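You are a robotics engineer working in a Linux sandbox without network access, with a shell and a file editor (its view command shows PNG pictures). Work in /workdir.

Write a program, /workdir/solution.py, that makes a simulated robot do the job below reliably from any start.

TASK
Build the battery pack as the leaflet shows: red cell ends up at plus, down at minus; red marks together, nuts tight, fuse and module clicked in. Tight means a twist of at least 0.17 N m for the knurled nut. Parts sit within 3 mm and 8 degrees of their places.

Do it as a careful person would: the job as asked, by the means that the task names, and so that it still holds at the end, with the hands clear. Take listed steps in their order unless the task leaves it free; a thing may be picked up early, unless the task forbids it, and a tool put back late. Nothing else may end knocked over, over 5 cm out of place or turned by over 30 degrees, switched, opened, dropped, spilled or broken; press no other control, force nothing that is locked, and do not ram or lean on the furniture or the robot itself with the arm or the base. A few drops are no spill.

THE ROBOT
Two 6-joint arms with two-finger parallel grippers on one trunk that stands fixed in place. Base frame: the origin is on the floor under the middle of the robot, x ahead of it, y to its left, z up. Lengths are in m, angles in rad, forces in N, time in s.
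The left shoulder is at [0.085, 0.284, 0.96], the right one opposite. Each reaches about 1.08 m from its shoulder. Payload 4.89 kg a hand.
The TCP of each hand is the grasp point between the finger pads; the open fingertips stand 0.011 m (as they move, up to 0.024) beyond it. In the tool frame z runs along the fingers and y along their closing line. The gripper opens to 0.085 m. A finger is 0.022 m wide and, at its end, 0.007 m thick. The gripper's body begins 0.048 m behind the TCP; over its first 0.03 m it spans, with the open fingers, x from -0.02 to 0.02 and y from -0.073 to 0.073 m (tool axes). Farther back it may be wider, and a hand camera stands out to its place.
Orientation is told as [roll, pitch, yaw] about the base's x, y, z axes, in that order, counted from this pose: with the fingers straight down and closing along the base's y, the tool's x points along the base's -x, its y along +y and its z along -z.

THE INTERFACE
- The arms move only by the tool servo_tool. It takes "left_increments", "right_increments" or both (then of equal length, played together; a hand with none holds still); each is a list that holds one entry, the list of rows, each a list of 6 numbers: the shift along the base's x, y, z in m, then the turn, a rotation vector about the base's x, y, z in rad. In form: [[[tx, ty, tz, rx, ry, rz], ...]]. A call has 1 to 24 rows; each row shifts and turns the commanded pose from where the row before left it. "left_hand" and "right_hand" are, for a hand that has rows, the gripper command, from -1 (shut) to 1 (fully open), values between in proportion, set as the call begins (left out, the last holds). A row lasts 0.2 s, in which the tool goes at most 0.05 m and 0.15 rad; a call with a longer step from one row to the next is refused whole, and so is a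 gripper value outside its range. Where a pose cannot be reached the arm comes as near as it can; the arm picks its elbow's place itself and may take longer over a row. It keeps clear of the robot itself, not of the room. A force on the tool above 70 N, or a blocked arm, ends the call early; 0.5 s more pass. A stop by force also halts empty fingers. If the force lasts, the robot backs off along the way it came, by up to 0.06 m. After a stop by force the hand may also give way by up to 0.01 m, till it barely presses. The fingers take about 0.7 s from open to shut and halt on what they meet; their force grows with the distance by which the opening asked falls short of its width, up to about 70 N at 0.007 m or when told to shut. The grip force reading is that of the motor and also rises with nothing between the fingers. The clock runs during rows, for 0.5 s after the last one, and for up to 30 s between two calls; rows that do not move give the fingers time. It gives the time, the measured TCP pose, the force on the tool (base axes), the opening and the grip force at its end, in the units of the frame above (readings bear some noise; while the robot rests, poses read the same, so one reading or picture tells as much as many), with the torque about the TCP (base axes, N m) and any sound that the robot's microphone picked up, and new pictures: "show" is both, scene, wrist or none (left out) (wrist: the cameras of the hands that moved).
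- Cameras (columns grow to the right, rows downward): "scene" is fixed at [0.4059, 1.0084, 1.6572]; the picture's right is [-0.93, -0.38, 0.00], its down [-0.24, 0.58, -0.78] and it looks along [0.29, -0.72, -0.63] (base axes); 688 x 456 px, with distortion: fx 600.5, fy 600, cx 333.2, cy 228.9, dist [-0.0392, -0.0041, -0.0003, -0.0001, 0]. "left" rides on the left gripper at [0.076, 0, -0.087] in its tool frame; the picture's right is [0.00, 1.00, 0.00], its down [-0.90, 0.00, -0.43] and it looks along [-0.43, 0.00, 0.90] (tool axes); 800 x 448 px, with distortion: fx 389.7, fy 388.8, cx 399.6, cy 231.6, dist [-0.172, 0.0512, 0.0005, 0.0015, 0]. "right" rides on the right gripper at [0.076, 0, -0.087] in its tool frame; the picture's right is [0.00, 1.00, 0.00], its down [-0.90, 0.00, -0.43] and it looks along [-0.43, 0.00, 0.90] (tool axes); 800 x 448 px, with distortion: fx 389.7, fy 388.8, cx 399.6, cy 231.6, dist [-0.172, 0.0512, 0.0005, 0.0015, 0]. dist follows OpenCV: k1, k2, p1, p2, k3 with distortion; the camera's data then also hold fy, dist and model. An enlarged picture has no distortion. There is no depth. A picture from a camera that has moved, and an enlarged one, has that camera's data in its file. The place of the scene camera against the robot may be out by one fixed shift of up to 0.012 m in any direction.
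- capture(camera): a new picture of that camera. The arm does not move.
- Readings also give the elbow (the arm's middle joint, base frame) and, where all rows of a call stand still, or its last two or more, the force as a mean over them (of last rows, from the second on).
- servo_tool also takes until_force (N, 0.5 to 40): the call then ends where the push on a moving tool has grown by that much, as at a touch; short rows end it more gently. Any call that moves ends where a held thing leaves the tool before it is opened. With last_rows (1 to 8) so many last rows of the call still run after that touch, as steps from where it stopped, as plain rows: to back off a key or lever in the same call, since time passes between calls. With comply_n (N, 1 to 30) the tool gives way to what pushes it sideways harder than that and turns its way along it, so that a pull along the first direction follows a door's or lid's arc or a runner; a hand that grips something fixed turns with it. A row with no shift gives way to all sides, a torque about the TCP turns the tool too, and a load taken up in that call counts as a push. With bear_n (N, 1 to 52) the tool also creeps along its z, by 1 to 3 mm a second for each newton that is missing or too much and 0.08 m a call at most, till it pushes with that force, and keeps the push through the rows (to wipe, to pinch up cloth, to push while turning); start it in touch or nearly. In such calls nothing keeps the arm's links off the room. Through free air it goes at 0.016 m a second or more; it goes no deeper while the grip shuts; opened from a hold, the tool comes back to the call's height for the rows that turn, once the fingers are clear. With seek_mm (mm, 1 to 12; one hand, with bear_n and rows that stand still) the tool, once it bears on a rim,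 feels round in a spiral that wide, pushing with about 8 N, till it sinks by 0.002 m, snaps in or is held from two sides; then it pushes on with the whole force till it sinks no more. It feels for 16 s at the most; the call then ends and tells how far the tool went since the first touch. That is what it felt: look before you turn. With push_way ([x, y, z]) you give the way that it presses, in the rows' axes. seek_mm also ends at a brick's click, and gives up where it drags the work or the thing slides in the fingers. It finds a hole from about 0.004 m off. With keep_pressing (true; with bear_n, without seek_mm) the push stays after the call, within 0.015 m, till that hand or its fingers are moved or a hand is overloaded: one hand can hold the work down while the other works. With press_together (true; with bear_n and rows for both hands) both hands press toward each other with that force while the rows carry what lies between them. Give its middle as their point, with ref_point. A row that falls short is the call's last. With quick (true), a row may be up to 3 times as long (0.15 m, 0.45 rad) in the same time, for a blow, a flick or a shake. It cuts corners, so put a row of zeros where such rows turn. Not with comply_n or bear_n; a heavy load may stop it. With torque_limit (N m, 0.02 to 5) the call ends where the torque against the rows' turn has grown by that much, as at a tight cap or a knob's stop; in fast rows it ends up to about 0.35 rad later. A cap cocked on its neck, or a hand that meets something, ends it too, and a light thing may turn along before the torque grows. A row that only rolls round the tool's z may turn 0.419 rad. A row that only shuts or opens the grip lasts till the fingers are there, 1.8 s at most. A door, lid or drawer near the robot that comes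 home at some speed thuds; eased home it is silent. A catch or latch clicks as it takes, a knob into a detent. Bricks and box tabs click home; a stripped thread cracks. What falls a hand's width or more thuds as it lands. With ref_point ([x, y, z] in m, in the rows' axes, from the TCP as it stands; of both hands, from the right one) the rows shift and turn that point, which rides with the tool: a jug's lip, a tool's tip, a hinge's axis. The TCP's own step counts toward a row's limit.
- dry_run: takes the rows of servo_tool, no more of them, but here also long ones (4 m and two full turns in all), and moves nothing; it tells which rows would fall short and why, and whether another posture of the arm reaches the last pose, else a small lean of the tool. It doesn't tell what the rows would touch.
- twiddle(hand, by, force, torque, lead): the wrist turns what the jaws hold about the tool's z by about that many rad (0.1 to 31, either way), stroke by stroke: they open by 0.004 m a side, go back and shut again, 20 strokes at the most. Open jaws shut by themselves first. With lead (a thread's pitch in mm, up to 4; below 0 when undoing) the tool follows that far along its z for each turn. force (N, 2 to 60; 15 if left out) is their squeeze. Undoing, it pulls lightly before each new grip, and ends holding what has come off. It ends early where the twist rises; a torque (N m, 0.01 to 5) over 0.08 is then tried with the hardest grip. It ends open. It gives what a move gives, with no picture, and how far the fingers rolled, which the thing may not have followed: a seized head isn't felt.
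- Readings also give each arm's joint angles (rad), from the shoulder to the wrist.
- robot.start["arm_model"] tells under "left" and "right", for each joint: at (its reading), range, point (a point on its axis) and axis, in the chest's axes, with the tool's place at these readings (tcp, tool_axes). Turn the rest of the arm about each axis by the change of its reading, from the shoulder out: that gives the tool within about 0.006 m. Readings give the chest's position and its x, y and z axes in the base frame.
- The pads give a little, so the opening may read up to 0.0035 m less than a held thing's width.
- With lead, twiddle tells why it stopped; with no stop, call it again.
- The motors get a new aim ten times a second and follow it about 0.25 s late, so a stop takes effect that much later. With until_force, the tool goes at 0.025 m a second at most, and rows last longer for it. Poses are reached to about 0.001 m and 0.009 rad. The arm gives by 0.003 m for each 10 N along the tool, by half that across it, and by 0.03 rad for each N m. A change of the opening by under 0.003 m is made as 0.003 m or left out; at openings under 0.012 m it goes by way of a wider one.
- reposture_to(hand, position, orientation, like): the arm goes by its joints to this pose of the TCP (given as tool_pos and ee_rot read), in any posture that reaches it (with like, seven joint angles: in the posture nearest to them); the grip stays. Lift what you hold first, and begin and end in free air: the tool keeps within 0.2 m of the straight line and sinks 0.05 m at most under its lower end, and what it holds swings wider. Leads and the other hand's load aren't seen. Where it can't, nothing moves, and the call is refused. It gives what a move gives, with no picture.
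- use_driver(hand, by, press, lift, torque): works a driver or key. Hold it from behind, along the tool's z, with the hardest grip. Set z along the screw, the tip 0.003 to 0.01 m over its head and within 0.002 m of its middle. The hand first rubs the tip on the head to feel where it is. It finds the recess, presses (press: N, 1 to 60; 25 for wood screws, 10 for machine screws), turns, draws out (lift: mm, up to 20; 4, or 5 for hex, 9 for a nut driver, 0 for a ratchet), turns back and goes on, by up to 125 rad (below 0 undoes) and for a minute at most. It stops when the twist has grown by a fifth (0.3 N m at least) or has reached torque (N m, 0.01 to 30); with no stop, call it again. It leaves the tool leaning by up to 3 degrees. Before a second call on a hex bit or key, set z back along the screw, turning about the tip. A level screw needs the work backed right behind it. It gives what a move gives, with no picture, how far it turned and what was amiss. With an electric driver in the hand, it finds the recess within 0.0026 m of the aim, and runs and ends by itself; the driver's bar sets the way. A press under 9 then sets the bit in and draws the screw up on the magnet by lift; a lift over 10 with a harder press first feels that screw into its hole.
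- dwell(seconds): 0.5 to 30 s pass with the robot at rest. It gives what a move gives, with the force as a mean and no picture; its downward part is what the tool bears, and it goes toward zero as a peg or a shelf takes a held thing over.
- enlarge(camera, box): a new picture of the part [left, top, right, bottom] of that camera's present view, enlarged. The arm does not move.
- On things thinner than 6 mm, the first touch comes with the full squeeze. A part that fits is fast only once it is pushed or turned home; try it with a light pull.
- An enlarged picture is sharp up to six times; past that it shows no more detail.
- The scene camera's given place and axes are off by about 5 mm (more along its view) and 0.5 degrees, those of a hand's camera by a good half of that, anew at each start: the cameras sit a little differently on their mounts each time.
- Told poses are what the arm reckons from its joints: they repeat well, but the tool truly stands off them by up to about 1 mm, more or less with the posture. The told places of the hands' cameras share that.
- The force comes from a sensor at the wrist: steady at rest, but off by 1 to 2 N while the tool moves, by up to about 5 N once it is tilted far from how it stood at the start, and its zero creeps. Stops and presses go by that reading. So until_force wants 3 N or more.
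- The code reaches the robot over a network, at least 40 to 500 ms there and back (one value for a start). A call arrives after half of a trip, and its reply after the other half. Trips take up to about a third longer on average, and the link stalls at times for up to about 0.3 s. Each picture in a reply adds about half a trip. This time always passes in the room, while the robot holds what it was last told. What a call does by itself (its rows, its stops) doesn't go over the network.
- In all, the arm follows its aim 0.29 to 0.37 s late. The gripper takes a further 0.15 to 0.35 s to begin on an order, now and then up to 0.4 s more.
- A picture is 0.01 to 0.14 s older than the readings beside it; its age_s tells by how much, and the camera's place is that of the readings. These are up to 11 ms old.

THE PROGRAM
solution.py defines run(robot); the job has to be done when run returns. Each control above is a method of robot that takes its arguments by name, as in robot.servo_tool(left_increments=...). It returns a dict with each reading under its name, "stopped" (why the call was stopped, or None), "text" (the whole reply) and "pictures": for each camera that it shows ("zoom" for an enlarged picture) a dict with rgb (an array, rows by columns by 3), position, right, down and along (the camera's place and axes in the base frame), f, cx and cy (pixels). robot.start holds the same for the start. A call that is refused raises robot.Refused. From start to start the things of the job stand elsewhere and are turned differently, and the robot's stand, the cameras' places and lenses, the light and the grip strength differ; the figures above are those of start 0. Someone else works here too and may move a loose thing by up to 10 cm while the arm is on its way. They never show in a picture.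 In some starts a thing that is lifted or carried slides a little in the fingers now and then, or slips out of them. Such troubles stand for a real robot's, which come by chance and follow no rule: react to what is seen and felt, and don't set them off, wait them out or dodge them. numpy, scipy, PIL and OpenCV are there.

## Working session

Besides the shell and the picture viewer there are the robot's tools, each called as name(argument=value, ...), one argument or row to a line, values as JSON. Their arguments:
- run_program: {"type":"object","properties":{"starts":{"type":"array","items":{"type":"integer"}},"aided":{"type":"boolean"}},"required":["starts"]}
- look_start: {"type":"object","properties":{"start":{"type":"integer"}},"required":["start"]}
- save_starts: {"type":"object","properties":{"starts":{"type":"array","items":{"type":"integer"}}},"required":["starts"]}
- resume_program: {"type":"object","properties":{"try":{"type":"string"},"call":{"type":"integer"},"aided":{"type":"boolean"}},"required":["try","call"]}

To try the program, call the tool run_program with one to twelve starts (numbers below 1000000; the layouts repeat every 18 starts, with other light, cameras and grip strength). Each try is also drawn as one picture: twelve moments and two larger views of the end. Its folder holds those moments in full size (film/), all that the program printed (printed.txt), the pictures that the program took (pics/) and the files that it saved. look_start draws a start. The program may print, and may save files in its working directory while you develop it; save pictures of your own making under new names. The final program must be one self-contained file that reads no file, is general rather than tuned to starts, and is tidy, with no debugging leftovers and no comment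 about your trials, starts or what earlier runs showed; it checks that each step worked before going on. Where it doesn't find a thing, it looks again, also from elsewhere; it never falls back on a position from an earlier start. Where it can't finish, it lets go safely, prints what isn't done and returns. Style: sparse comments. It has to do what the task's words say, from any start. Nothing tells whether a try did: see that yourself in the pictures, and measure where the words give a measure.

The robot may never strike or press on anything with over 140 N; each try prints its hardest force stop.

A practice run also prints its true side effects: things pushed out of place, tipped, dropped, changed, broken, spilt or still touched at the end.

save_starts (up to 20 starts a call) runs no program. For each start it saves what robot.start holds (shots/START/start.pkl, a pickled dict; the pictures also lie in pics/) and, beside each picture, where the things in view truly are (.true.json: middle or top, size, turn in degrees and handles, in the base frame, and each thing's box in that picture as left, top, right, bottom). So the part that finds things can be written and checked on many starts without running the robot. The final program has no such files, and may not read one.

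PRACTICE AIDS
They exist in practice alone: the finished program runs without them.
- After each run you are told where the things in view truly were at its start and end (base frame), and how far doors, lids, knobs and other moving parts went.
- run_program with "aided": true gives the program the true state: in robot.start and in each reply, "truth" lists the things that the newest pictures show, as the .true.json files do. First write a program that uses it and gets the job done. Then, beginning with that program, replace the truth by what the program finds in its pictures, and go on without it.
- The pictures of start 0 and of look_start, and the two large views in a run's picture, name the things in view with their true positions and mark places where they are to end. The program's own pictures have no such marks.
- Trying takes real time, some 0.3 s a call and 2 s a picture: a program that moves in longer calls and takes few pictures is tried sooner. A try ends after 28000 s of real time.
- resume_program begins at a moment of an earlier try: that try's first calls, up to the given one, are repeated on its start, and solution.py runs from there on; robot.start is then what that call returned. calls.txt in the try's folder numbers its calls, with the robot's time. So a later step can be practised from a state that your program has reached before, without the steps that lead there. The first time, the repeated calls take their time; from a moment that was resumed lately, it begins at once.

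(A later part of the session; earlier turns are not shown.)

```bash
cd /workdir && cat src/45_plan.py src/50_bench.py
```

```text
# ---------------------------------------------------------------- planning

Grab = namedtuple('Grab', 'cost arm hold twin opening short')
Meeting = namedtuple('Meeting', 'pose twin')
Leg = namedtuple('Leg', 'cost grabs goal')
Shove = namedtuple('Shove', 'cost arm bearing start end')
HOVER, HEADROOM = 0.055, 0.014
MISHAP_COST, HANDOVER_COST, RELAY_COST, BLIND_COST = 1.5, 4.0, 8.0, 14.0
PASSING_GAP = 8


def squared_up(part, pose):
    """For a round part, the like pose whose y axis is level."""
    if not part.round:
        return pose
    axis = pose[:3, 2]
    if abs(axis[2]) > 0.999:
        return frame(pose[:3, 3], X, Z * np.sign(axis[2]))
    return frame(pose[:3, 3], np.cross(np.cross(Z, axis), axis), axis)


class Planner:
    """Chooses hands and holds that take one kind of part from one pose to another."""

    def __init__(self, part, arms, pack, terrain):
        self.part, self.arms, self.pack, self.terrain = part, arms, pack, terrain
        self.meetings = {}

    def clearance(self, tool, hold, gaps, short):
        """(cost, opening, height lost) of the best way to fit the fingers in here."""
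        ways = []
        for rank, gap in enumerate(gaps):
            opening = min(round(hold.width + 2 * gap), OPEN)
            points = apply(tool, hand_cloud(opening, round(hold.width)))
            for margin, cost in ((ROOMY, 0), (TIGHT, 1.2)):
                lost = self.terrain.rise(points, margin) + 0.6 * MM
                if lost <= short:
                    ways.append((cost + 0.6 * rank + max(lost, 0) * 60, opening, max(lost, 0)))
            if ways and min(ways)[0] < 0.6:
                break
        return min(ways, default=None)

    def grabs(self, pose, holds=None, gaps=(7, 3.5), short=0.0):
        """The best way to apply each hold with each hand to the part at this pose."""
        found = {}
        twins = np.array(self.part.twins)
        lift = max(HOVER, self.terrain.rise(apply(pose, self.part.cloud), WIDE) + HEADROOM)
        for hold in holds or HOLDS[self.part]:
            tools = pose @ twins @ hold.pose
            downward = (tools[:, 2, 2] < -0.42) & (np.abs(tools[:, 2, 1]) < 0.3)
            if not downward.any():
                continue
            fits = functools.cache(lambda k: self.clearance(tools[k], hold, gaps, short))
            for arm in self.arms:
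                joints, strain = arm.solve(tools)
                costs = np.where(downward, np.maximum(strain, arm.solve(raised(tools, lift))[1]), np.inf)
                costs += (1 + tools[:, 2, 2]) + 4 * np.abs(tools[:, 2, 1]) + hold.cost / 2 + MISHAP_COST * max(arm.mishaps[hold] - 1, 0)
                best = np.inf
                for k in np.argsort(costs):
                    if costs[k] >= best:
                        break
                    if fits(k) and costs[k] + fits(k)[0] < best and self.terrain.rise(skin(arm.chain(joints[k])[1]), WIDE) < -0.01:
                        clear = self.terrain.rise(apply(tools[k], hand_cloud(OPEN, round(hold.width))), WIDE) + HEADROOM
                        if clear < lift or np.isfinite(arm.solve(raised(tools[k], clear))[1]):
                            best = costs[k] + fits(k)[0]
                            found[arm, hold] = Grab(best, arm, hold, twins[k], *fits(k)[1:])
        return found

    def meeting(self, giver, taker):
        """Where the part is best passed between two grabs, the hands coming from above and from their own sides."""
        key = giver.arm, giver.hold, taker.hold
        if key not in self.meetings:
            self.meetings[key] = None
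            best = 0
            for twin in self.part.twins[::6 if self.part.round else 1]:
                tools = giver.hold.pose, twin @ taker.hold.pose
                room = hands_apart(tools, [round(grab.hold.width + 2 * PASSING_GAP) for grab in (giver, taker)])
                ways = tools[0][:3, 2], tools[1][:3, 2]
                if room <= best or not 80 < angle(*ways) < 140:
                    continue
                lie = frame(np.zeros(3), Y, -Z) @ inverse(frame(np.zeros(3), giver.arm.side * (ways[1] - ways[0]), ways[0] + ways[1]))
                for height, (x, y) in itertools.product((0.115, 0.15), ((-0.04, 0.1), (-0.09, 0.04), (-0.14, -0.05))):
                    pose = shift(*self.pack[:3, 3] + (x, y, height)) @ lie
                    if all(self.roomy(grab.arm, pose @ tool) for grab, tool in zip((giver, taker), tools)):
                        best, self.meetings[key] = room, Meeting(pose, twin)
                        break
        return self.meetings[key]

    def roomy(self, arm, tool):
        joints, strain = arm.solve(np.array([tool, tool @ shift(z=-0.08)]))
        points = np.vstack([apply(tool, hand_cloud(40, 40)), skin(arm.chain(joints[0])[1])])
        return strain.max() < 0.8 and self.terrain.rise(points, WIDE) < -HEADROOM

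    def link(self, start, end, goal):
        """The cheapest leg from the grabs at the start to those at the goal, by way of the other hand if need be."""
        legs = [Leg(start[key].cost + end[key].cost, (start[key], end[key]), goal) for key in start if key in end]
        passing = [Grab(0, arm, hold, np.eye(4), 0, 0) for arm in self.arms for hold in HOLDS[self.part] if hold.passing]
        for first, last in itertools.product(start.values(), end.values()) if passing else ():
            cost = first.cost + last.cost + HANDOVER_COST
            if first.arm is last.arm:
                legs += [Leg(cost + HANDOVER_COST / 2, (first, middle, last), goal) for middle in passing if middle.arm is not first.arm]
            elif first.hold.passing or last.hold.passing:
                legs.append(Leg(cost, (first, last), goal))
        for leg in sorted(legs, key=lambda leg: leg.cost):
            if all(a.arm is b.arm or self.meeting(a, b) for a, b in zip(leg.grabs, leg.grabs[1:])):
                return leg

    def free_spots(self, near, least, count):
        """The most open spots of the mat that have at least this much room."""
        spots = apply(self.pack, np.array(grid_of(range(-150, 180, 10), range(-350, 351, 10), [MAT])) * MM)
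        flat = np.abs(self.terrain.maps[TIGHT] - spots[0, 2]) < 2 * MM
        room = cv2.distanceTransform(flat.astype(np.uint8), cv2.DIST_L2, 5)[tuple(((spots[:, :2] - self.terrain.corner) / MM).astype(int).T)] * MM
        worth = np.where(room > least, np.minimum(room, min(self.part.radius, 0.06) + 0.03), -np.inf)
        worth -= 0.03 * np.linalg.norm(spots - near, axis=1) + np.interp(spots[:, 0], (0.75, 0.9, 1.0), (0, 0.015, 0.08))
        for _ in range(count):
            if np.isfinite(worth.max()):
                spot = spots[worth.argmax()]
                worth[np.linalg.norm(spots - spot, axis=1) < 0.07] = -np.inf
                yield spot

    def free_poses(self, near):
        """Ways to set the part down on open stretches of the mat."""
        for spot, lie in itertools.product(self.free_spots(near, min(self.part.radius, 0.06) + 0.004, 5), self.part.settings):
            for yaw in [0] if self.part.round and abs(lie[2, 2]) > 0.9 else range(0, 360, 30):
                pose = shift(*spot) @ turn(Z, yaw) @ lie
                if self.terrain.rise(apply(pose, self.part.cloud), ROOMY) < 2 * MM:
                    yield pose

    def unloadings(self, arm):
        """(cost, tool pose) of the ways to set down what this hand holds: as the part should lie, or else just as it hangs."""
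        held, cloud = arm.pose @ arm.grasp, arm.cloud()
        for pose in self.free_poses(held[:3, 3]):
            yield from ((grab.cost, pose @ grab.twin @ inverse(arm.grasp)) for grab in self.grabs(pose, [arm.hold]).values())
        for (rank, spot), yaw in itertools.product(enumerate(self.free_spots(held[:3, 3], 0.015, 14)), range(0, 360, 45)):
            tool = shift(*spot) @ turn(Z, yaw) @ shift(*-held[:3, 3]) @ arm.pose
            tool = raised(tool, self.terrain.rise(apply(tool, cloud), ROOMY))
            fall = apply(tool @ arm.grasp, self.part.cloud)[:, 2].min() - spot[2]
            strain = arm.solve(np.array([tool, raised(tool, HOVER)]))[1].max()
            if np.isfinite(strain):
                yield RELAY_COST + rank / 4 + 200 * fall + strain, tool

    def relay(self, start, end, near):
        """The first leg of the cheapest way that sets the part down once or twice."""
        holds = dict.fromkeys(HOLDS[self.part] + [grab.hold for grab in sorted(start.values(), key=lambda grab: grab.cost)[:6]])
        stops = [(pose, grabs) for pose in self.free_poses(near) if (grabs := self.grabs(pose, holds, (7,)))]
        into = [(leg, grabs) for pose, grabs in stops if (leg := self.link(start, grabs, pose))]
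        onward = [(leg.cost, grabs) for _, grabs in stops if (leg := self.link(grabs, end, None))]
        ways = [(first.cost + cost, first) for first, grabs in into for cost, others in onward if grabs is others]
        if not ways:
            ways = [(first.cost + grabs[key].cost + others[key].cost + cost + RELAY_COST, first)
                    for first, grabs in into for cost, others in onward for key in grabs if key in others]
        cost, first = min(ways, key=lambda way: way[0], default=(0, None))
        return first and first._replace(cost=cost + RELAY_COST)

    def pushers(self, cloud, bearing, length, level):
        """The ways to push these points that far with the shut fingertips, just above this level."""
        way, middle = turn(Z, bearing)[:3, 0], cloud.mean(0)
        for yaw, lean in [*itertools.product(range(0, 360, 90), (0, 20, -20)), (0, 40)]:
            tool = pointing(middle, bearing + yaw, lean) @ shift(z=-fingertip(0))
            points = apply(tool, hand_cloud(0, 0))
            step = Z * (level + 2.5 * MM - points[:, 2].min())
            low = points[points[:, 2] + step[2] < cloud[:, 2].max() + 2 * MM]
            step += way * ((cloud @ way).min() - (low @ way).max() - 3 * MM)
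            if all(self.terrain.rise(points + step + way * along, TIGHT) < -MM for along in np.linspace(0, length, 5)):
                start, end = shift(*step) @ tool, shift(*step + way * length) @ tool
                for arm in self.arms:
                    strain = arm.solve(np.array([start, end, raised(start, HOVER), raised(end, HOVER)]))[1].max()
                    if np.isfinite(strain):
                        yield Shove(strain + abs(lean) / 20 + (yaw % 180 > 0) / 2 + RELAY_COST * arm.mishaps[bearing], arm, bearing, start, end)

    def topplings(self, thing):
        """The ways to tip a plug that stands on an edge onto a face."""
        cloud = apply(thing.pose, self.part.cloud)
        foot, half = np.r_[cloud.mean(0)[:2], thing.bottom], self.part.cloud[:, 0].max()
        for way in thing.pose[:3, 0], -thing.pose[:3, 0]:
            landing = apply(shift(*foot + half * (way + Z)) @ turn(unit(np.cross(Z, way)), 90), cloud - foot)
            cramped = 200 * max(self.terrain.rise(landing, ROOMY), 0) + 50 * max(self.terrain.rise(landing, WIDE), 0)
            for shove in self.pushers(cloud, round(np.degrees(np.arctan2(way[1], way[0]))), 0.022, cloud[:, 2].max() - 9 * MM):
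                yield shove._replace(cost=shove.cost + cramped)

    def shove(self, thing):
        """The best way to push a part that no hold fits over, or out of its tight spot."""
        if self.part in PLUGS and abs(thing.pose[2, 0]) < 0.5 and (shoves := list(self.topplings(thing))):
            return min(shoves, key=lambda shove: shove.cost)
        cloud, pose = apply(thing.pose, self.part.cloud), thing.as_gripped
        core = cloud - (cloud - cloud.mean(0)) * (0.2, 0.2, 0)
        shoves, ground = [], self.terrain.height(cloud.mean(0), TIGHT)
        for bearing, length in itertools.product(range(0, 360, 15), (0.02, 0.04, 0.07)):
            way = turn(Z, bearing)[:3, 0] * length
            if all(abs(self.terrain.rise(core + way * share, TIGHT)) < 4 * MM for share in np.linspace(0.1, 1, 10)):
                for shove in sorted(self.pushers(cloud, bearing, length, ground), key=lambda shove: shove.cost)[:1]:
                    ends = [self.grabs(nudge(pose, np.r_[way, 0, 0, yaw]), None, (7,), 1.2 * MM) for yaw in (-0.5, 0, 0.5)]
                    shoves.append(shove._replace(cost=shove.cost - 20 * length - 2 * sum(len(grabs) ** 0.5 for grabs in ends)))
        return min(shoves, key=lambda shove: shove.cost, default=None)


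def hands_apart(tools, openings):
    """The room between the bodies of two hands; none if their fingers meet."""
    clouds = [hand_cloud(opening, opening - 2 * PASSING_GAP)[::2] for opening in openings]
    room = np.inf
    for mine, theirs in ((0, 1), (1, 0)):
        gaps = cKDTree(apply(tools[theirs], clouds[theirs])).query(apply(tools[mine], clouds[mine]), distance_upper_bound=0.06)[0]
        room = min(room, gaps[clouds[mine][:, 2] < -0.048].min(), 0.06) * (gaps.min() > 0.003)
    return room


# ---------------------------------------------------------------- the bench: what lies where

PACK_GUESS = shift(0.82, 0, 0.778)
KIT = {PLATE: 1, SPACER: 1, GUARD: 2, CELL: 8, FUSE: 1, MODULE: 1, SLEEVE: 2, NUT: 2}
AREA = np.array(BENCH[0]) * MM, np.array(BENCH[1]) * MM, 2 * MM
SURVEY_SHIFTS = (0, 0), (0.03, 0.06), (-0.03, -0.05)


class Thing:
    def __init__(self, part, pose):
        self.part, self.pose = part, pose

    @property
    def flat(self):
        return self.part is GUARD and abs(self.pose[2, 0]) > 0.78

    @property
    def bottom(self):
        return apply(self.pose, self.part.cloud)[:, 2].min()

    @property
    def as_gripped(self):
        """A guard that lies aslant is gripped as if it lay level at its lowest edge."""
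        if not self.flat:
            return self.pose
        normal = Z * np.sign(self.pose[2, 0])
        return frame(np.r_[self.pose[:2, 3], self.bottom + 1.5 * MM], normal, np.cross(normal, self.pose[:3, 1]))


def levelled(pose):
    return frame(pose[:3, 3], pose[:3, 0], Z)


class Bench:
    def __init__(self, robot):
        self.link = Link(robot)
        self.arms = [Arm(self.link, name) for name in HANDS]
        self.pack, self.plus_columns = PACK_GUESS, ()
        self.loose, self.built, self.surveyed, self.sweeps = [], [], False, 0

    def fixed(self):
        return [(HOLDER.pieces, self.pack), (FITTINGS.pieces, self.pack)] + [(part.pieces, self.pack @ pose) for part, pose in self.built]

    def things(self, without=None):
        held = [without] + [arm.held for arm in self.arms]
        return self.fixed() + [(thing.part.pieces, thing.pose) for thing in self.loose if thing not in held]

    def terrain(self, without=None):
        return Terrain(self.pack, self.things(without) + [(UNSEEN, self.pack)] * (not self.surveyed))

    def other(self, arm):
        return self.arms[arm is self.arms[0]]

    def lift_for(self, tool, cloud, least, without):
        return max(self.terrain(without).rise(apply(tool, cloud), WIDE) + HEADROOM, least)

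    def rise(self, arm):
        """Takes a hand that is down among the things straight up."""
        if (lift := self.lift_for(arm.pose, arm.cloud(), 0, None)) > HEADROOM / 2:
            arm.line(arm.within_reach(raised(arm.pose, max(lift, 0.02)), np.inf, 4), 0.01)

    def park(self, arm):
        spot = pointing((0.48, 0.46 * arm.side, 1.03))
        if distance(arm.pose, spot) > 0.02:
            self.rise(arm)
            arm.travel(arm.route(spot, self.terrain(), self.other(arm)))

    def go(self, arm, target):
        self.rise(arm)
        other, terrain, target = self.other(arm), self.terrain(), arm.within_reach(target, np.inf, 2)
        crowded = arm.side * (target[1, 3] - other.pose[1, 3]) < 0.22 or distance(arm.pose, other.pose) < 0.2
        poses = None if crowded else arm.route(target, terrain, other, 0.06)
        if poses is None:
            self.park(other)
            poses = arm.route(target, terrain, other)
        arm.travel(poses)

    def look_from(self, arm, position, yaw=0, lean=0):
        self.park(self.other(arm))
        self.go(arm, arm.within_reach(pointing(position, yaw, lean)))
        return arm.look()

    def find_holder(self):
        views = []
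        for x, y in ((0.66, 0.05), (0.66, -0.2), (0.66, 0.3), (0.54, 0.05), (0.76, -0.1), (0.76, 0.2)):
            views.append(self.look_from(self.arms[y < 0], (x, y, 1.05)))
            found = recognise(HOLDER, Survey.over(views, self.pack, (-0.3, 0.3), (-0.5, 0.5), 2 * MM), 1)
            if found:
                self.pack = levelled(found[0][1])
                return
        raise Trouble('the holder was not found')

    def calibrate(self, arm):
        """Learns from pictures of the holder how the hand's camera sits and where this arm reckons the holder."""
        side, middle = arm.side, self.pack[:3, 3]
        stands = [((-0.05, 0.08 * side, 0.145), 0, 0), ((0, 0, 0.125), 0, 0), ((0, 0.05 * side, 0.145), -90 * side, 0),
                  ((0, 0.02 * side, 0.125), -150 * side, 0), ((-0.08, 0.08 * side, 0.125), -45 * side, 30),
                  ((-0.06, 0.04 * side, 0.125), 150 * side, -35)]
        views = []
        for offset, yaw, lean in stands + [(np.add(offset, (-0.02, 0.01, 0.03)), yaw / 2, lean) for offset, yaw, lean in stands]:
            views.append(self.look_from(arm, middle + offset, yaw, lean))
            if len(views) % len(stands) == 0:
                correction, pose, quality = best_calibration(views, self.pack, arm.opening * MM)
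                note('calibrated', arm.name, between(np.eye(4), correction) / MM, between(self.pack, pose) / MM, quality)
                if quality > 0.5:
                    break
        else:
            raise Trouble(f'the {arm.name} camera does not make out the holder')
        arm.correction = correction
        if arm is self.arms[0]:
            self.pack = levelled(pose)
            for view in views:
                view.pose = view.told @ correction
            self.plus_columns = plus_marks(self.pack, views)
        offset = self.pack[:3, 3] - pose[:3, 3]
        arm.bias, arm.aim = arm.bias + offset, shift(*offset) @ arm.aim

    def close_ups(self, point, radius, count, without=None):
        """Enlarged pictures of a spot, from different sides."""
        terrain, others = self.terrain(), nearby(self.things(without), point)
        near = point + radius * np.array(grid_of((-0.5, 0.5), (-0.5, 0.5), (-0.2, 0.3)))
        stands = []
        for arm, yaw, lean in itertools.product(self.arms, range(-180, 180, 30), (0, -25, 15)):
            tool = arm.facing(point, yaw, lean, 0.21)
            tool = raised(tool, max(terrain.rise(apply(tool, hand_cloud(OPEN, OPEN)), WIDE) + HEADROOM, 0))
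            eye = (tool @ arm.mount)[:3, 3]
            unseen = 1 - in_sight(eye, near, others).mean()
            away = distance(arm.pose, tool) + np.linalg.norm(between(arm.pose, tool)[3:]) / 6
            stands.append([arm.solve(tool)[1] + 6 * unseen + away + abs(lean) / 50, arm, tool, unit(eye - point)])
        for _ in range(count):
            cost, arm, tool, way = min(stands, key=lambda stand: stand[0])
            if not np.isfinite(cost):
                break
            self.go(arm, tool)
            yield arm.look_at(point + radius * BALL)
            for stand in stands:
                stand[0] += max(40 - angle(way, stand[3]), 0) / 8 + 2 * (stand[1] is not arm)

    def side_view(self, arm):
        """A picture of the held part over the pack along the fingers' closing line, by the other hand. None if that cannot get there."""
        helper, terrain, hand = self.other(arm), self.terrain(), (hand_pieces(arm.opening * MM), arm.pose)
        points = apply(arm.pose @ arm.grasp, arm.held.part.cloud)
        stands = []
        for yaw, lean, reach in itertools.product(range(-135, 136, 15), (10, 25), (0.3, 0.36)):
            tool = helper.facing((points.mean(0) + self.pack[:3, 3]) / 2, yaw, lean, reach)
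            eye = (tool @ helper.mount)[:3, 3]
            worth = in_sight(eye, points[::3], [hand, *self.fixed()]).mean() * abs(unit(eye - points.mean(0)) @ arm.pose[:3, 1])
            stands.append((helper.solve(tool)[1] - 10 * worth + 5 * reach, tool))
        for cost, tool in sorted(stands, key=lambda stand: stand[0]):
            poses = helper.route(tool, terrain, arm, 0.03) if np.isfinite(cost) else None
            if poses is not None:
                helper.travel(poses)
                view = helper.look_at(np.vstack([points, apply(self.pack, HOLDER.cloud)]))
                view.blockers.append(hand)
                note('side view', show(tool), cost)
                self.park(helper)
                return view

    def lying(self, part):
        return [thing for thing in self.loose if thing.part is part]

    def missing(self, part):
        return KIT[part] - sum(built is part for built, _ in self.built) - len(self.lying(part))

    def find_coloured(self, views):
        survey = Survey.over(views, self.pack, *AREA)
        for part in KIT:
            if part.probes and self.missing(part):
                self.loose += [Thing(part, pose) for _, pose in recognise(part, survey, self.missing(part), self.things())]

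    def find_plain(self, views):
        """Finds the sleeves and nuts; a closer look settles those that are doubtful or do not lie flat."""
        def open_spot(ground):
            return (any(self.missing(part) for part in PLAIN)
                    and all(np.linalg.norm((thing.pose[:3, 3] - ground)[:2]) > 0.014 for thing in self.loose))

        doubtful = []
        for _, ground in Survey.over(views, self.pack, *AREA, self.things()).oddities(10):
            if open_spot(ground):
                others = nearby(self.things(), ground)
                quality, part, pose = identify(ground, best_views(views, ground + 0.01 * Z, 3, others), others)
                note('spot', part.name, round(quality, 2), show(pose))
                if quality > 0.56 and abs(pose[2, 2]) > 0.99 and self.missing(part):
                    self.loose.append(Thing(part, pose))
                elif quality > 0.3:
                    doubtful.append(ground)
        for ground in doubtful[:6]:
            if open_spot(ground):
                quality, part, pose = identify(ground, list(self.close_ups(ground + 0.008 * Z, 0.03, 2)), nearby(self.things(), ground))
                note('close', part.name, round(quality, 2), show(pose))
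                if quality > 0.55 and self.missing(part):
                    self.loose.append(Thing(part, pose))

    def find_on_pack(self, part):
        """Looks for a part that may have fallen onto the pack."""
        views, known = list(self.close_ups(self.pack[:3, 3] + 0.04 * Z, 0.1, 3)), self.things()
        survey = Survey.over(views, self.pack, (-0.054, 0.055), (-0.09, 0.091), 2 * MM)
        survey.ground[..., 2] = ndimage.median_filter(Terrain(self.pack, self.fixed()).height(survey.ground, TIGHT), 9)
        if part.probes:
            found = recognise(part, survey, 1, known)
        else:
            spots = survey.ground[4::9, 4::9].reshape(-1, 3)
            found = [identify(spot, best_views(views, spot + 0.01 * Z, 2, known), known, [part])[::2] for spot in spots]
        worth, pose = max([entry for entry in found if not is_known(part, entry[1], known)], key=lambda entry: entry[0], default=(0, None))
        note('on pack', part.name, worth, pose is not None and show(pose))
        if worth > 0.55:
            self.loose.append(Thing(part, pose))

    def keep_faces(self, nuts):
        """A nut's two faces look alike, so those found anew keep the face they were known to lie on."""
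        for earlier in nuts:
            nut = min(self.lying(NUT), key=lambda nut: distance(nut.pose, earlier.pose), default=earlier)
            if distance(nut.pose, earlier.pose) < 0.12 and angle(nut.pose[:3, 2], earlier.pose[:3, 2]) > 135:
                nut.pose = nut.pose @ FLIPPED

    def survey(self, known=(), lost=None):
        """Looks over the whole bench and finds the loose parts anew; from other stands too while any is missing."""
        self.surveyed, views, nuts = False, [], self.lying(NUT)
        for _ in range(2):
            dx, dy = SURVEY_SHIFTS[self.sweeps % len(SURVEY_SHIFTS)]
            self.sweeps += 1
            for k, y in enumerate((0.4, 0.22, 0.04, -0.14, -0.32)):
                for x in (-0.02, -0.13)[::(-1) ** k]:
                    views.append(self.look_from(self.arms[y < 0], self.pack[:3, 3] + (x + dx, y + dy, 0.22)))
            self.loose = list(known)
            self.find_coloured(views)
            self.find_plain(views)
            if lost and self.missing(lost):
                self.find_on_pack(lost)
            self.keep_faces(nuts)
            note('survey', [(thing.part.name, show(thing.pose)) for thing in self.loose])
            if not any(self.missing(part) for part in KIT):
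                break
        self.surveyed = True

    def confirm(self, thing, view):
        """Measures a thing again. False if it is no longer there. Where glare hides its colour, its outline must tell."""
        part, others = thing.part, nearby(self.things(thing), thing.pose[:3, 3])
        worth, pose = search(part, thing.pose, [view], [0], others)
        note('confirm', part.name, round(worth, 2), between(thing.pose, pose) / MM)
        there = worth > (0.45 if part.probes else 0.35) or fit(part.pieces, pose, [view], [0.5] * 6, MM, others=others)[1] > 0.65
        if not there or angle(pose[:3, 2], thing.pose[:3, 2]) > 30:
            return False
        thing.pose = pose
        return True
```

```bash
cd /workdir && sed -n 1,300p src/60_job.py
```

```text
# ---------------------------------------------------------------- handling

Seat = namedtuple('Seat', 'label part pose rims short')
SQUEEZE, STROKES, ATTEMPTS = 8, 9, 10
SEATED, NUT_GRIP, OVER_PLATE = 2.2 * MM, 1.2 * MM, 16 * MM
NUT_TORQUE, SLIP_TORQUE, PLUG_FORCE = 0.25, 0.195, 50
LANDMARKS = {HOLDER: [HOLDER], SPACER: [HOLDER, CELL, SPACER], PLATE: [PLATE]}


def seats(plus_columns):
    """The leaflet's steps. rims: the heights over its seat at which a part must find its way in. short: how early it may be let go."""
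    def seat(label, part, x, y, z, rims, short, over=np.eye(4)):
        return Seat(label, part, shift(x * MM, y * MM, z * MM) @ over, np.array(rims) * MM, short * MM)

    cells = [seat(f'cell at x {x}, y {y}', CELL, x, y, 11, [24], 4, np.eye(4) if y in plus_columns else FLIPPED)
             for y in COLUMNS[::-1] for x in ROWS]
    return (cells + [seat(f'sleeve at y {y}', SLEEVE, 0, y, 13, [60], 40) for y in STUDS] + [seat('spacer', SPACER, 0, 0, 26, [34, 20], 15)]
            + [seat(f'guard at x {x}', GUARD, x, 0, 11, [24], 16) for x in SLOTS] + [seat('contact plate', PLATE, 0, 0, 46, [14], 0)]
            + [seat(f'nut at y {y}', NUT, 0, y, 57, [9], 9) for y in STUDS]
            + [seat('fuse', FUSE, 0, 21, 66, [12], 7), seat('module', MODULE, 0, -19, 66, [12], 7)])


class Job(Bench):
    clicked = visited = False
    fumbles = 0

    def endings(self, planner, seat):
        """The grabs that suit the seat. A nut is tipped a little where no upright hand reaches its stud."""
        goal = self.pack @ seat.pose
        if seat.part is not NUT:
            def blind(grab):
                return (goal @ grab.twin @ grab.hold.pose @ grab.arm.mount)[2, 2] > -0.45

            return {key: grab._replace(cost=grab.cost + BLIND_COST * blind(grab)) for key, grab in planner.grabs(goal, None, (3, 2), seat.short).items()}
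        outward = min((goal[:3, 3] - arm.base for arm in self.arms), key=np.linalg.norm)
        for tilt in (0, 3, 4.5, 6):
            tip = turn(unit(np.cross(outward, Z)), tilt)
            grabs = {key: grab._replace(twin=tip @ grab.twin) for key, grab in planner.grabs(goal @ tip, HOLDS[NUT][:2], (3, 2), seat.short).items()
                     if grab.arm.solve(raised(goal @ tip @ grab.twin @ grab.hold.pose, HOVER))[1] < 2}
            if grabs:
                break
        return grabs

    def choose(self, seat, things):
        """Of these loose parts the one that is easiest to bring to the seat, and the first leg of its way."""
        options = []
        for thing in things:
            thing.pose = raised(squared_up(thing.part, thing.pose), max(level_at(self.pack, thing.pose[:3, 3]) - thing.bottom, 0))
        for relaying, spare in ((False, False), (True, False), (True, True)):
            for thing in things:
                planner = Planner(seat.part, self.arms, self.pack, self.terrain(thing))
                short = max(seat.short * (distance(thing.pose, self.pack @ seat.pose) < 0.015), 1.2 * MM)
                start = planner.grabs(thing.as_gripped, HOLDS[seat.part] + SPARE_HOLDS[seat.part] * spare, (7, 3.5, 2, 1) if spare else (7, 3.5), short)
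                end = self.endings(planner, seat) if start else {}
                leg = planner.relay(start, end, thing.pose[:3, 3]) if relaying and end else planner.link(start, end, None)
                if leg:
                    options.append((leg, thing, planner))
            if any(relaying or option[0].cost < BLIND_COST for option in options):
                return min(options, key=lambda option: option[0].cost)

    def close_on(self, arm, thing, hold):
        arm.set_opening(hold.width - SQUEEZE)
        note('closed', arm.opening, arm.read('grasp_force'), arm.read('force'))
        if not hold.width - 4.5 < arm.opening < hold.width + 2:
            raise Trouble(f'the fingers missed the {thing.part.name}')
        arm.held, arm.hold, arm.grasp = thing, hold, inverse(arm.pose) @ thing.pose
        arm.grasp = shift(y=(inverse(hold.pose) - arm.grasp)[1, 3]) @ arm.grasp

    def reach_for(self, thing, grab):
        """Brings the open fingers round a part; down to the ground for a lying guard."""
        arm, hold = grab.arm, grab.hold
        thing.pose = thing.pose @ grab.twin
        lift = self.lift_for(thing.as_gripped @ hold.pose, hand_cloud(OPEN, round(hold.width)), HOVER, thing)
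        self.go(arm, raised(thing.as_gripped @ hold.pose, lift))
        if not self.confirm(thing, arm.look()):
            raise Trouble(f'the {thing.part.name} is not where it was')
        tool = raised(thing.as_gripped @ hold.pose, grab.short)
        if thing.part is NUT:
            # A leaning pad covers little of a nut, so it reaches farther where there is room.
            farther = shift(*3.5 * MM * tool[:3, 2] * (1, 1, 0)) @ tool
            tool = farther if self.terrain(thing).rise(apply(farther, hand_cloud(grab.opening, round(hold.width))), TIGHT) < 0 else tool
        arm.line(raised(tool, lift - grab.short), 0.01, grab.opening)
        if arm.feel(raised(tool, -9 * MM * thing.flat)):
            note('touched', between(tool, arm.pose) / MM, arm.read('force'))
            if between(tool, arm.pose)[2] > 4 * MM:
                raise Trouble(f'the fingers met something on the way to the {thing.part.name}')
            arm.line(raised(arm.pose, 1.5 * MM))
            note('eased', between(tool, arm.pose) / MM, arm.read('force'))

    def pick(self, thing, grab):
        arm, hold = grab.arm, copy.copy(grab.hold)
        self.fumbles += 1
        self.reach_for(thing, grab)
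        if thing.flat:
            hold.width = np.ptp(apply(thing.pose, GUARD.cloud) @ arm.pose[:3, 1]) / MM
        self.close_on(arm, thing, hold)
        self.fumbles = 0
        arm.line(raised(arm.pose, self.lift_for(arm.pose, arm.cloud(), 0.02, thing)), 0.02)
        if thing.flat:
            self.regard(arm, arm.look(), cant=12)
            if abs(arm.grasp[1, 0]) > 0.25:
                raise Trouble('the guard hangs askew in the fingers')

    def regard(self, arm, view, others=(), cant=1.5):
        """Measures how the held part sits in the fingers, where it may have slid."""
        part, tool = arm.held.part, arm.pose
        if part is GUARD and abs(arm.grasp[1, 0]) > 0.9:
            pose, quality = edge_on(tool, arm.grasp, view)
        else:
            pose, quality = in_fingers(part, tool, arm.grasp, view, others, cant)
        note('  regard', quality, between(arm.grasp, inverse(tool) @ pose) / MM)
        if quality < 0.25:
            raise Trouble(f'the {part.name} is not in the fingers as it was')
        arm.grasp = inverse(tool) @ pose

    def hand_over(self, giver, taker, meeting):
        a, b, thing = giver.arm, taker.arm, giver.arm.held
        terrain = self.terrain()
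        if distance(a.pose, b.pose) > 0.2 and b.side * (b.pose - meeting.pose)[1, 3] < 0.22:
            self.park(b)
        a.travel(a.route(meeting.pose @ inverse(a.grasp), terrain, b))
        thing.pose = a.pose @ a.grasp @ meeting.twin
        b.travel(b.route(thing.pose @ taker.hold.pose @ shift(z=-0.06), terrain, a))
        others = [(finger_pieces(a.opening * MM), a.pose)]
        thing.pose, quality = fit(thing.part.pieces, thing.pose, [b.look()], (3, 3, 3, 3, 3, 3), 5 * MM, others=others)
        note('handover', round(quality, 2), between(a.pose @ a.grasp @ meeting.twin, thing.pose) / MM)
        if quality < 0.25:
            raise Trouble(f'the {thing.part.name} is not in the fingers as it was')
        tool = thing.pose @ taker.hold.pose
        b.line(tool @ shift(z=-0.06), 0.01, taker.hold.width + 2 * PASSING_GAP)
        if b.feel(tool) and distance(b.pose, tool) > 3 * MM:
            raise Trouble('the hands met')
        self.close_on(b, thing, taker.hold)
        a.held = None
        a.set_opening(giver.hold.width + 2 * PASSING_GAP)
        a.line(a.pose @ shift(z=-0.08))

    def landmark(self, pack):
        """What the pack is located by: the holder, or the parts that cover it. Gives its pieces, its place and the other parts."""
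        stack = [(HOLDER, np.eye(4)), *self.built]
        top, place = [entry for entry in stack if entry[0] in LANDMARKS][-1]
        pieces = [piece.moved(inverse(place) @ pose) for part, pose in stack if part in LANDMARKS[top] for piece in part.pieces]
        return pieces, place, [(part.pieces, pack @ pose) for part, pose in stack if part not in LANDMARKS[top]]

    def locate_pack(self, view, pack, others=()):
        """Where the pack is as this picture has it."""
        pieces, place, built = self.landmark(pack)
        others = [*others, *built]
        pose, quality = track(pieces, pack @ place, [view], (2, 2, 0.7, 0.1, 0.1, 0.3), others=others)
        note('pack', round(quality, 2), between(self.pack @ place, pose) / MM)
        count = quality * len(outline(pieces, pose, view, others)[0])
        return pose @ inverse(place) if quality > 0.55 and count > 50 or quality > 0.4 and count > 200 else pack

    def check_board(self, view):
        """The board slides easily, and takes the pack and the loose parts along."""
        pieces, place, _ = self.landmark(self.pack)
        pose = slid_to(pieces, self.pack @ place, view)
        note('board', between(self.pack @ place, pose) / MM)
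        if distance(self.pack @ place, pose) > 4 * MM:
            self.pack = levelled(pose @ inverse(place))
            raise Trouble('the board has slid')

    def regard_aside(self, arm, pack):
        """A hand's own camera cannot tell a slide along its line of sight, so the other hand measures how the part hangs over the pack."""
        view, part, held = self.side_view(arm), arm.held.part, arm.pose @ arm.grasp
        if view:
            view.pose = pack @ inverse(self.locate_pack(view, pack, [(part.pieces, held)])) @ view.pose
            pose, quality = between_pads(part.pieces[:1] if part is GUARD else part.pieces, held, arm.pose[:3, :3], view, self.fixed())
            note('  aside', quality, between(held, pose) / MM)
            if quality > 0.4:
                arm.grasp = inverse(arm.pose) @ pose

    def take_aim(self, grab, seat, pack):
        """Measures the held part and the pack in one picture. Gives the pack's pose."""
        arm, view = grab.arm, grab.arm.look()
        self.regard(arm, view, self.fixed())
        if seat.part is NUT:
            square = inverse(grab.hold.pose)
            if angle(arm.grasp[:3, 2], square[:3, 2]) > 10:
                raise Trouble('the nut sits askew in the fingers')
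            arm.grasp = shift(*(arm.grasp - square)[:3, 3]) @ square
        return self.locate_pack(view, pack, [(seat.part.pieces, arm.pose @ arm.grasp)])

    def align(self, grab, seat):
        """Brings the held part just over its seat; a guard comes down wide of the spacer. Gives the tool's pose with the part home."""
        def home():
            return pack @ seat.pose @ grab.twin @ inverse(arm.grasp)

        arm, pack, low = grab.arm, self.pack, seat.rims[0] + 4 * MM
        wide = shift(*pack[:3, 0] * np.sign(seat.pose[0, 3]) * 2.5 * MM * (seat.part is GUARD))
        lift = self.lift_for(home(), np.vstack([arm.cloud(), hand_cloud(OPEN, round(grab.hold.width))]), HOVER, arm.held)
        self.go(arm, raised(home(), lift))
        pack = self.take_aim(grab, seat, pack)
        if seat.part is GUARD:
            self.regard_aside(arm, pack)
        arm.settle(raised(wide @ home(), lift))
        if arm.feel(raised(wide @ home(), low)):
            raise Trouble(f'the {seat.part.name} met something on its way down')
        pack = self.take_aim(grab, seat, pack)
        if seat.part in PLUGS:
            self.regard_aside(arm, pack)
        arm.settle(raised(home(), low))
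        note('aligned', between(arm.pose, raised(home(), low)) / MM)
        return home()

    def sink(self, arm, home, seat, depth):
        """Lowers the held part till it is this far from home, feeling for the way in wherever it bears on a rim."""
        past_rims = seat.rims[-1] - 5 * MM
        for _ in range(3):
            arm.feel(raised(arm.aim, depth - between(home, arm.pose)[2] - 3.5 * MM * (not depth)), 10, step=0.004)
            note('sunk', depth / MM, between(home, arm.pose) / MM, arm.read('force'), arm.read('torque') * 10)
            height = before = between(home, arm.pose)[2]
            if height > depth + 2.5 * MM:
                height = between(home, arm.push(10, comply_n=2)[0])[2]
            if height > max(before - 2 * MM, depth + 2.5 * MM, past_rims):
                height = between(home, arm.push(8, seek_mm=3)[0])[2]
                note('seek', between(home, arm.pose) / MM)
            if height < max(depth + 2.5 * MM, min(depth + 6 * MM, past_rims)):
                return
            if height > before - 2 * MM:
                break
        raise Trouble(f'the {arm.held.part.name} does not go in')

    def release(self, arm, opening):
        thing = arm.held
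        thing.pose, arm.held = arm.pose @ arm.grasp, None
        arm.set_opening(opening)
        arm.line(raised(arm.pose, self.lift_for(arm.pose, hand_cloud(OPEN, round(opening)), 0.04, None)), 0.02)

    def sighting(self, seat, view):
        """The pose of the part on or over its seat, in the pack's frame; None if the picture does not show it there."""
        part, views = seat.part, [view]
        pack = self.locate_pack(view, self.pack, [(part.pieces, self.pack @ seat.pose)])
        others = [(HOLDER.pieces, pack)] + [(built.pieces, pack @ pose) for built, pose in self.built]
        offsets = np.arange(-1.2 * MM, seat.rims[0] + 3 * MM, 0.4 * MM)[:, None] * Z
        pose = scan(part.pieces, pack @ seat.pose, views, offsets, others)[1]
        guesses = [pose, pose @ FLIPPED] if part is CELL else [pose]
        fits = [fit(part.pieces, guess, views, (0.5, 0.5, 3, 2, 2, 1), 1.5 * MM, others=others) for guess in guesses]
        worth, pose = max(((likeness(part, *entry, views, others), entry[0]) for entry in fits), key=lambda entry: entry[0])
        note('seated', round(worth, 2), between(pack @ seat.pose, pose) / MM)
        return inverse(pack) @ pose if worth > (0.35 if part.probes else 0.25) else None

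    def inspect(self, seat):
        """Like sighting, from other sides."""
        looming = Thing(seat.part, raised(self.pack @ seat.pose, seat.rims[0]))
        self.loose.append(looming)
        try:
            for view in self.close_ups(apply(self.pack, seat.pose[:3, 3]) + 0.02 * Z, 0.09, 4, looming):
                self.check_board(view)
                if (pose := self.sighting(seat, view)) is not None:
                    return pose
        finally:
            self.loose.remove(looming)

    def press(self, seat, force):
        """Presses a part down with the shut fingertips. Gives how far above its seat it stays."""
        top = apply(self.pack, np.r_[seat.pose[:2, 3], apply(seat.pose, seat.part.cloud)[:, 2].max()])
        stands = []
        for arm, yaw, lean in itertools.product(self.arms, range(0, 360, 90), (0, 8, -8, 16, -16)):
            tool = pointing(top, yaw, lean) @ shift(-8 * MM * np.sign(lean), 0, -fingertip(0))
            stands.append((arm.solve(raised(tool, HOVER))[1] + abs(lean) / 8 + 5 * distance(arm.pose, tool)
                           + np.linalg.norm(between(arm.pose, tool)[3:]) / 10, arm, tool))
        _, arm, tool = min(stands, key=lambda stand: stand[0])
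        self.go(arm, raised(tool, HOVER))
        arm.set_opening(0)
        arm.feel(raised(tool, -3 * MM), 5)
        note('press touch', between(tool, arm.pose) / MM, arm.read('force'))
        loaded, _ = arm.push(force, 2 + force // 5, comply_n=2)
        note('pressed', between(tool, loaded) / MM)
        arm.line(raised(tool, HOVER), 0.02)
        return between(tool, loaded)[2]

    def start_thread(self, arm):
        """Presses the held nut onto its stud and gives it a first turn about its own axis."""
        arm.feel(raised(arm.aim, -6 * MM), 4, step=0.003)
        arm.line(raised(arm.pose, -1.5 * MM))
        arm.held = None
        arm.roll(1, None, 8, shift(*arm.grasp[:2, 3]), torque_limit=0.1)
        note('first stroke', arm.grasp[:3, 3] / MM, arm.read('force'), arm.read('torque') * 1000, arm.opening)

    def draw_tight(self, arm, width, idle):
        """Turns the gripped nut on in small steps. True once the wrist feels the full twist; a weak grip slips, so less will do if felt thrice."""
        twists = [0, 0]
        for _ in range(30):
            twists.append(arm.read('torque')[2] - idle)
            note('  twist', twists[-1] * 1000, arm.roll_left(arm.pose, 1), arm.opening, arm.read('grasp_force'), arm.read('force'))
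            if twists[-1] > NUT_TORQUE or arm.roll_left(arm.aim, 1) < 3:
                break
            arm.play([arm.aim, arm.aim @ turn(Z, 6 if twists[-1] < NUT_TORQUE / 2 else 3)], width - SQUEEZE)
        return arm.opening > width - 2 and (twists[-1] > NUT_TORQUE or sorted(twists)[-3] > SLIP_TORQUE)

    def regrip(self, arm, grip, opening):
        """Brings the open fingers round the nut for a new stroke. They roll back above the parts that stand beside it."""
        height = between(grip, arm.aim)[2]
        arm.set_opening(opening)
        arm.line(raised(arm.aim, max(OVER_PLATE - height, 0)))
        arm.roll(-1)
        arm.settle(raised(grip, max(OVER_PLATE, height)))
```

```bash
cd /workdir && sed -n 300,545p src/60_job.py
```

```text
        arm.settle(raised(grip, max(OVER_PLATE, height)))
        if arm.feel(grip):
            raise Trouble('the fingers met something on the way to the nut')
        note('again', between(grip, arm.pose)[:3] / MM, arm.read('force'), arm.read('torque') * 1000)

    def screw_down(self, arm, grip, hold, fresh):
        """Turns the nut till it is tight. One that never bites and comes off at a light pull lies on its wrong face."""
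        width = hold.width
        for stroke in range(STROKES):
            self.regrip(arm, grip, width + 5)
            idle = arm.read('torque')[2]
            squeeze, step = (3, 23) if fresh and stroke < 5 else (4, 8)
            met = arm.roll(1, width - squeeze, step, torque_limit=0.1)
            note('stroke', between(grip, arm.pose)[:3] / MM, arm.read('force'), arm.read('torque') * 1000, idle * 1000, arm.opening, arm.read('grasp_force'), arm.roll_left(arm.pose, 1), met)
            if arm.opening < width - 2:
                self.visited = fresh
                raise Trouble('the nut is not on its stud')
            if met and self.draw_tight(arm, width, idle):
                arm.set_opening(width + 5)
                note('released', (arm.read('torque')[2] - idle) * 1000)
                return arm.line(raised(arm.pose, HOVER), 0.02)
        hold = mirrored(hold)
        nut = Thing(NUT, raised(arm.pose @ inverse(hold.pose), -NUT_GRIP))
        self.close_on(arm, nut, hold)
        if arm.feel(raised(arm.pose, 0.025), 5, step=0.002):
            arm.held = None
            raise Trouble('the nut does not come tight')
        self.loose.append(nut)
        raise Trouble('the nut does not bite and is to be turned over')

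    def wound_back(self, grab, seat):
        """The same grab on a nut, with the wrist rolled back for a full stroke."""
        wound = turn(Z, -grab.arm.roll_left(self.pack @ seat.pose @ grab.twin @ grab.hold.pose, -1))
        return grab._replace(twin=grab.twin @ grab.hold.pose @ wound @ inverse(grab.hold.pose))

    def retighten(self, seat):
        grabs = self.endings(Planner(NUT, self.arms, self.pack, Terrain(self.pack, self.fixed())), seat)
        if not grabs:
            raise Trouble('the nut is out of reach')
        grab = self.wound_back(min(grabs.values(), key=lambda grab: grab.cost), seat)
        arm, place = grab.arm, raised(seat.pose, NUT_GRIP) @ grab.twin @ grab.hold.pose
        self.go(arm, raised(self.pack @ place, HOVER - NUT_GRIP))
        grip = self.locate_pack(arm.look(), self.pack) @ place
        self.screw_down(arm, grip, grab.hold, False)

    def install(self, grab, seat):
        arm, thing, width = grab.arm, grab.arm.held, grab.hold.width
        if seat.part is NUT:
            grab = self.wound_back(grab, seat)
        self.visited = True
        home = self.align(grab, seat)
        if seat.part is NUT:
            self.sink(arm, home, seat, 5.3 * MM)
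            grip = raised(home @ arm.grasp @ grab.hold.pose, NUT_GRIP)
            self.start_thread(arm)
            self.screw_down(arm, grip, grab.hold, True)
        elif seat.part in PLUGS:
            self.sink(arm, home, seat, 7.5 * MM)
            loaded, heard = arm.push(PLUG_FORCE, 12, comply_n=3)
            note('plugged', between(home, loaded) / MM, heard)
            if between(home, loaded)[2] > 5 * MM and not heard:
                raise Trouble(f'the {seat.part.name} does not go in')
            self.clicked = bool(heard)
            self.release(arm, width + 4)
        else:
            self.sink(arm, home, seat, grab.short)
            self.release(arm, grab.opening)
        self.loose.remove(thing)
        return arm

    def set_down(self, grab, goal):
        arm, thing = grab.arm, grab.arm.held
        tool = goal @ grab.twin @ inverse(arm.grasp)
        lift = self.lift_for(tool, np.vstack([arm.cloud(), hand_cloud(OPEN, round(grab.hold.width))]), HOVER, thing)
        self.go(arm, raised(tool, lift))
        self.regard(arm, arm.look())
        tool = goal @ grab.twin @ inverse(arm.grasp)
        arm.line(raised(tool, lift))
        arm.feel(raised(tool, -3 * MM))
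        note('set down', between(tool, arm.pose) / MM)
        if between(tool, arm.pose)[2] > 7.5 * MM:
            raise Trouble(f'the {thing.part.name} met something on its way down')
        self.release(arm, grab.opening)
        if not self.confirm(thing, arm.look()):
            raise Trouble(f'the {thing.part.name} did not stay where it was put')

    def push_clear(self, things):
        """Pushes one of these parts to where the fingers can get hold of it."""
        shoves = [(shove, thing) for thing in things if (shove := Planner(thing.part, self.arms, self.pack, self.terrain(thing)).shove(thing))]
        if not shoves:
            raise Trouble(f'the {things[0].part.name} lies where no hand can take it')
        (_, arm, bearing, start, end), thing = min(shoves, key=lambda entry: entry[0].cost)
        note('shove', show(thing.pose), arm.name, show(start), show(end))
        self.go(arm, raised(start, self.lift_for(start, hand_cloud(OPEN, 0), HOVER, None)))
        arm.set_opening(0)
        touched = arm.feel(raised(start, -5 * MM))
        height = (between(start, arm.pose)[2] + 1.5 * MM) * touched
        if height > 3.5 * MM:
            arm.mishaps[bearing] += 1
            raise Trouble(f'the fingers met something on the way to the {thing.part.name}')
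        arm.line(raised(start, height))
        arm.mishaps[bearing] += arm.feel(raised(end, height), 6)
        note('shoved', between(end, arm.pose) / MM, arm.read('force'))
        arm.line(shift(*3 * MM * unit(between(end, start)[:3])) @ arm.pose)
        arm.line(raised(arm.pose, self.lift_for(arm.pose, hand_cloud(OPEN, 0), HOVER, None)), 0.02)

    def bring(self, seat, things):
        """Takes one of these parts to the seat, setting it down on the way if need be. Gives the arm that did so."""
        for _ in range(8):
            if not things:
                raise Trouble(f'no {seat.part.name} was found')
            choice = self.choose(seat, things) if self.fumbles < 4 else None
            if choice is None:
                self.fumbles = 0
                self.push_clear(things)
                self.survey(lost=seat.part)
                things = self.lying(seat.part)
                continue
            leg, thing, planner = choice
            note('plan', seat.label, show(thing.pose), round(leg.cost, 2), [(g.arm.name, g.hold.lean, g.opening, round(g.short / MM, 1)) for g in leg.grabs],
                 leg.goal is not None and show(leg.goal))
            try:
                self.pick(thing, leg.grabs[0])
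                for giver, taker in zip(leg.grabs, leg.grabs[1:]):
                    if giver.arm is not taker.arm:
                        self.hand_over(giver, taker, planner.meeting(giver, taker))
                if leg.goal is None:
                    return self.install(leg.grabs[-1], seat)
                self.set_down(leg.grabs[-1], leg.goal)
            except Trouble:
                for arm in self.arms:
                    arm.mishaps.update({grab.hold for grab in leg.grabs if grab.arm is arm})
                raise
            things = [thing]
        raise Trouble(f'the {seat.part.name} cannot be turned the right way')

    def back_off(self, arm):
        if distance(arm.pose, self.other(arm).pose) < 0.07 and arm.held is None:
            arm.line(arm.pose @ shift(z=-0.08))
        else:
            self.rise(arm)

    def put_aside(self, arm):
        """Sets what the hand holds on an open stretch of the mat."""
        terrain, other = Terrain(self.pack, self.things()), self.other(arm)
        self.park(other)
        for _, tool in sorted(Planner(arm.held.part, [arm], self.pack, terrain).unloadings(arm), key=lambda way: way[0])[:20]:
            over = raised(tool, self.lift_for(tool, arm.cloud(), 0.03, None))
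            poses = arm.route(over, terrain, other) if np.isfinite(arm.solve(over)[1]) else None
            if poses is not None:
                arm.travel(poses)
                arm.feel(raised(tool, -0.015))
                return self.release(arm, arm.hold.width + 14)
        raise Trouble(f'there is no room for the {arm.held.part.name}')

    def let_go(self):
        """Empties both hands safely, wherever they were stopped."""
        for arm in self.arms:
            if arm.held and (arm.opening < max(arm.hold.width - 4.5, 1) or arm.held is self.other(arm).held):
                arm.held = None
        for arm in sorted(self.arms, key=lambda arm: arm.held is not None):
            if arm.held is None and arm.opening < OPEN - 3:
                arm.set_opening(arm.opening + 6)
            self.back_off(arm)
            if arm.held:
                self.put_aside(arm)

    def is_home(self, seat, pose):
        """Whether the part seen at this pose sits as it should, after a press if it stands high or cannot be judged by eye."""
        if pose[2, 2] * seat.pose[2, 2] < 0:
            return False
        height = pose[2, 3] - seat.pose[2, 3]
        unsure = seat.part is GUARD or seat.part in PLUGS and not self.clicked
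        if seat.part not in PLAIN and (unsure or height > SEATED):
            height = self.press(seat, PLUG_FORCE if seat.part in PLUGS else 12)
        # A sleeve's play on its stud looks like height.
        return height < SEATED * (2 if seat.part is SLEEVE else 1)

    def attempt(self, seat, again):
        strays = []
        if again:
            self.let_go()
            self.surveyed = self.clicked = False
            pose = self.inspect(seat) if self.visited else None
            if pose is not None and seat.part is NUT:
                self.retighten(seat)
                pose = self.inspect(seat)
            if pose is not None and self.is_home(seat, pose):
                return
            strays = [] if pose is None else [Thing(seat.part, self.pack @ pose)]
        if not self.surveyed:
            self.survey(strays, seat.part if again else None)
        arm = self.bring(seat, strays or self.lying(seat.part))
        pose = self.sighting(seat, arm.look())
        if pose is None:
            pose = self.inspect(seat)
        if pose is None or not self.is_home(seat, pose):
            raise Trouble(f'the {seat.part.name} does not sit in its place')

    def achieve(self, seat):
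        self.visited = False
        for arm in self.arms:
            arm.mishaps.clear()
        persist(f'putting in the {seat.label}', ATTEMPTS, lambda again: self.attempt(seat, again))
        self.built.append((seat.part, seat.pose))

    def prepare(self):
        for arm in self.arms:
            if arm.opening < OPEN - 3:
                arm.set_opening(OPEN)
        self.find_holder()
        for arm in self.arms:
            self.calibrate(arm)

    def withdraw(self):
        self.let_go()
        for arm in self.arms:
            self.park(arm)


def persist(label, attempts, step):
    for count in range(attempts):
        try:
            return step(count > 0)
        except Trouble as trouble:
            print(f'While {label}: {trouble}.')
    raise Trouble(f'Gave up {label}.')


def run(robot):
    job = Job(robot)
    try:
        try:
            persist('finding the holder', 3, lambda again: job.prepare())
            for seat in seats(job.plus_columns):
                job.achieve(seat)
        finally:
            persist('clearing the hands', 3, lambda again: job.withdraw())
    except Trouble as trouble:
        print(trouble)
    undone = [seat.label for seat in seats(job.plus_columns)[len(job.built):]]
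    print('Not done: ' + '; '.join(undone) + '.' if undone else 'The battery pack is built.')
```

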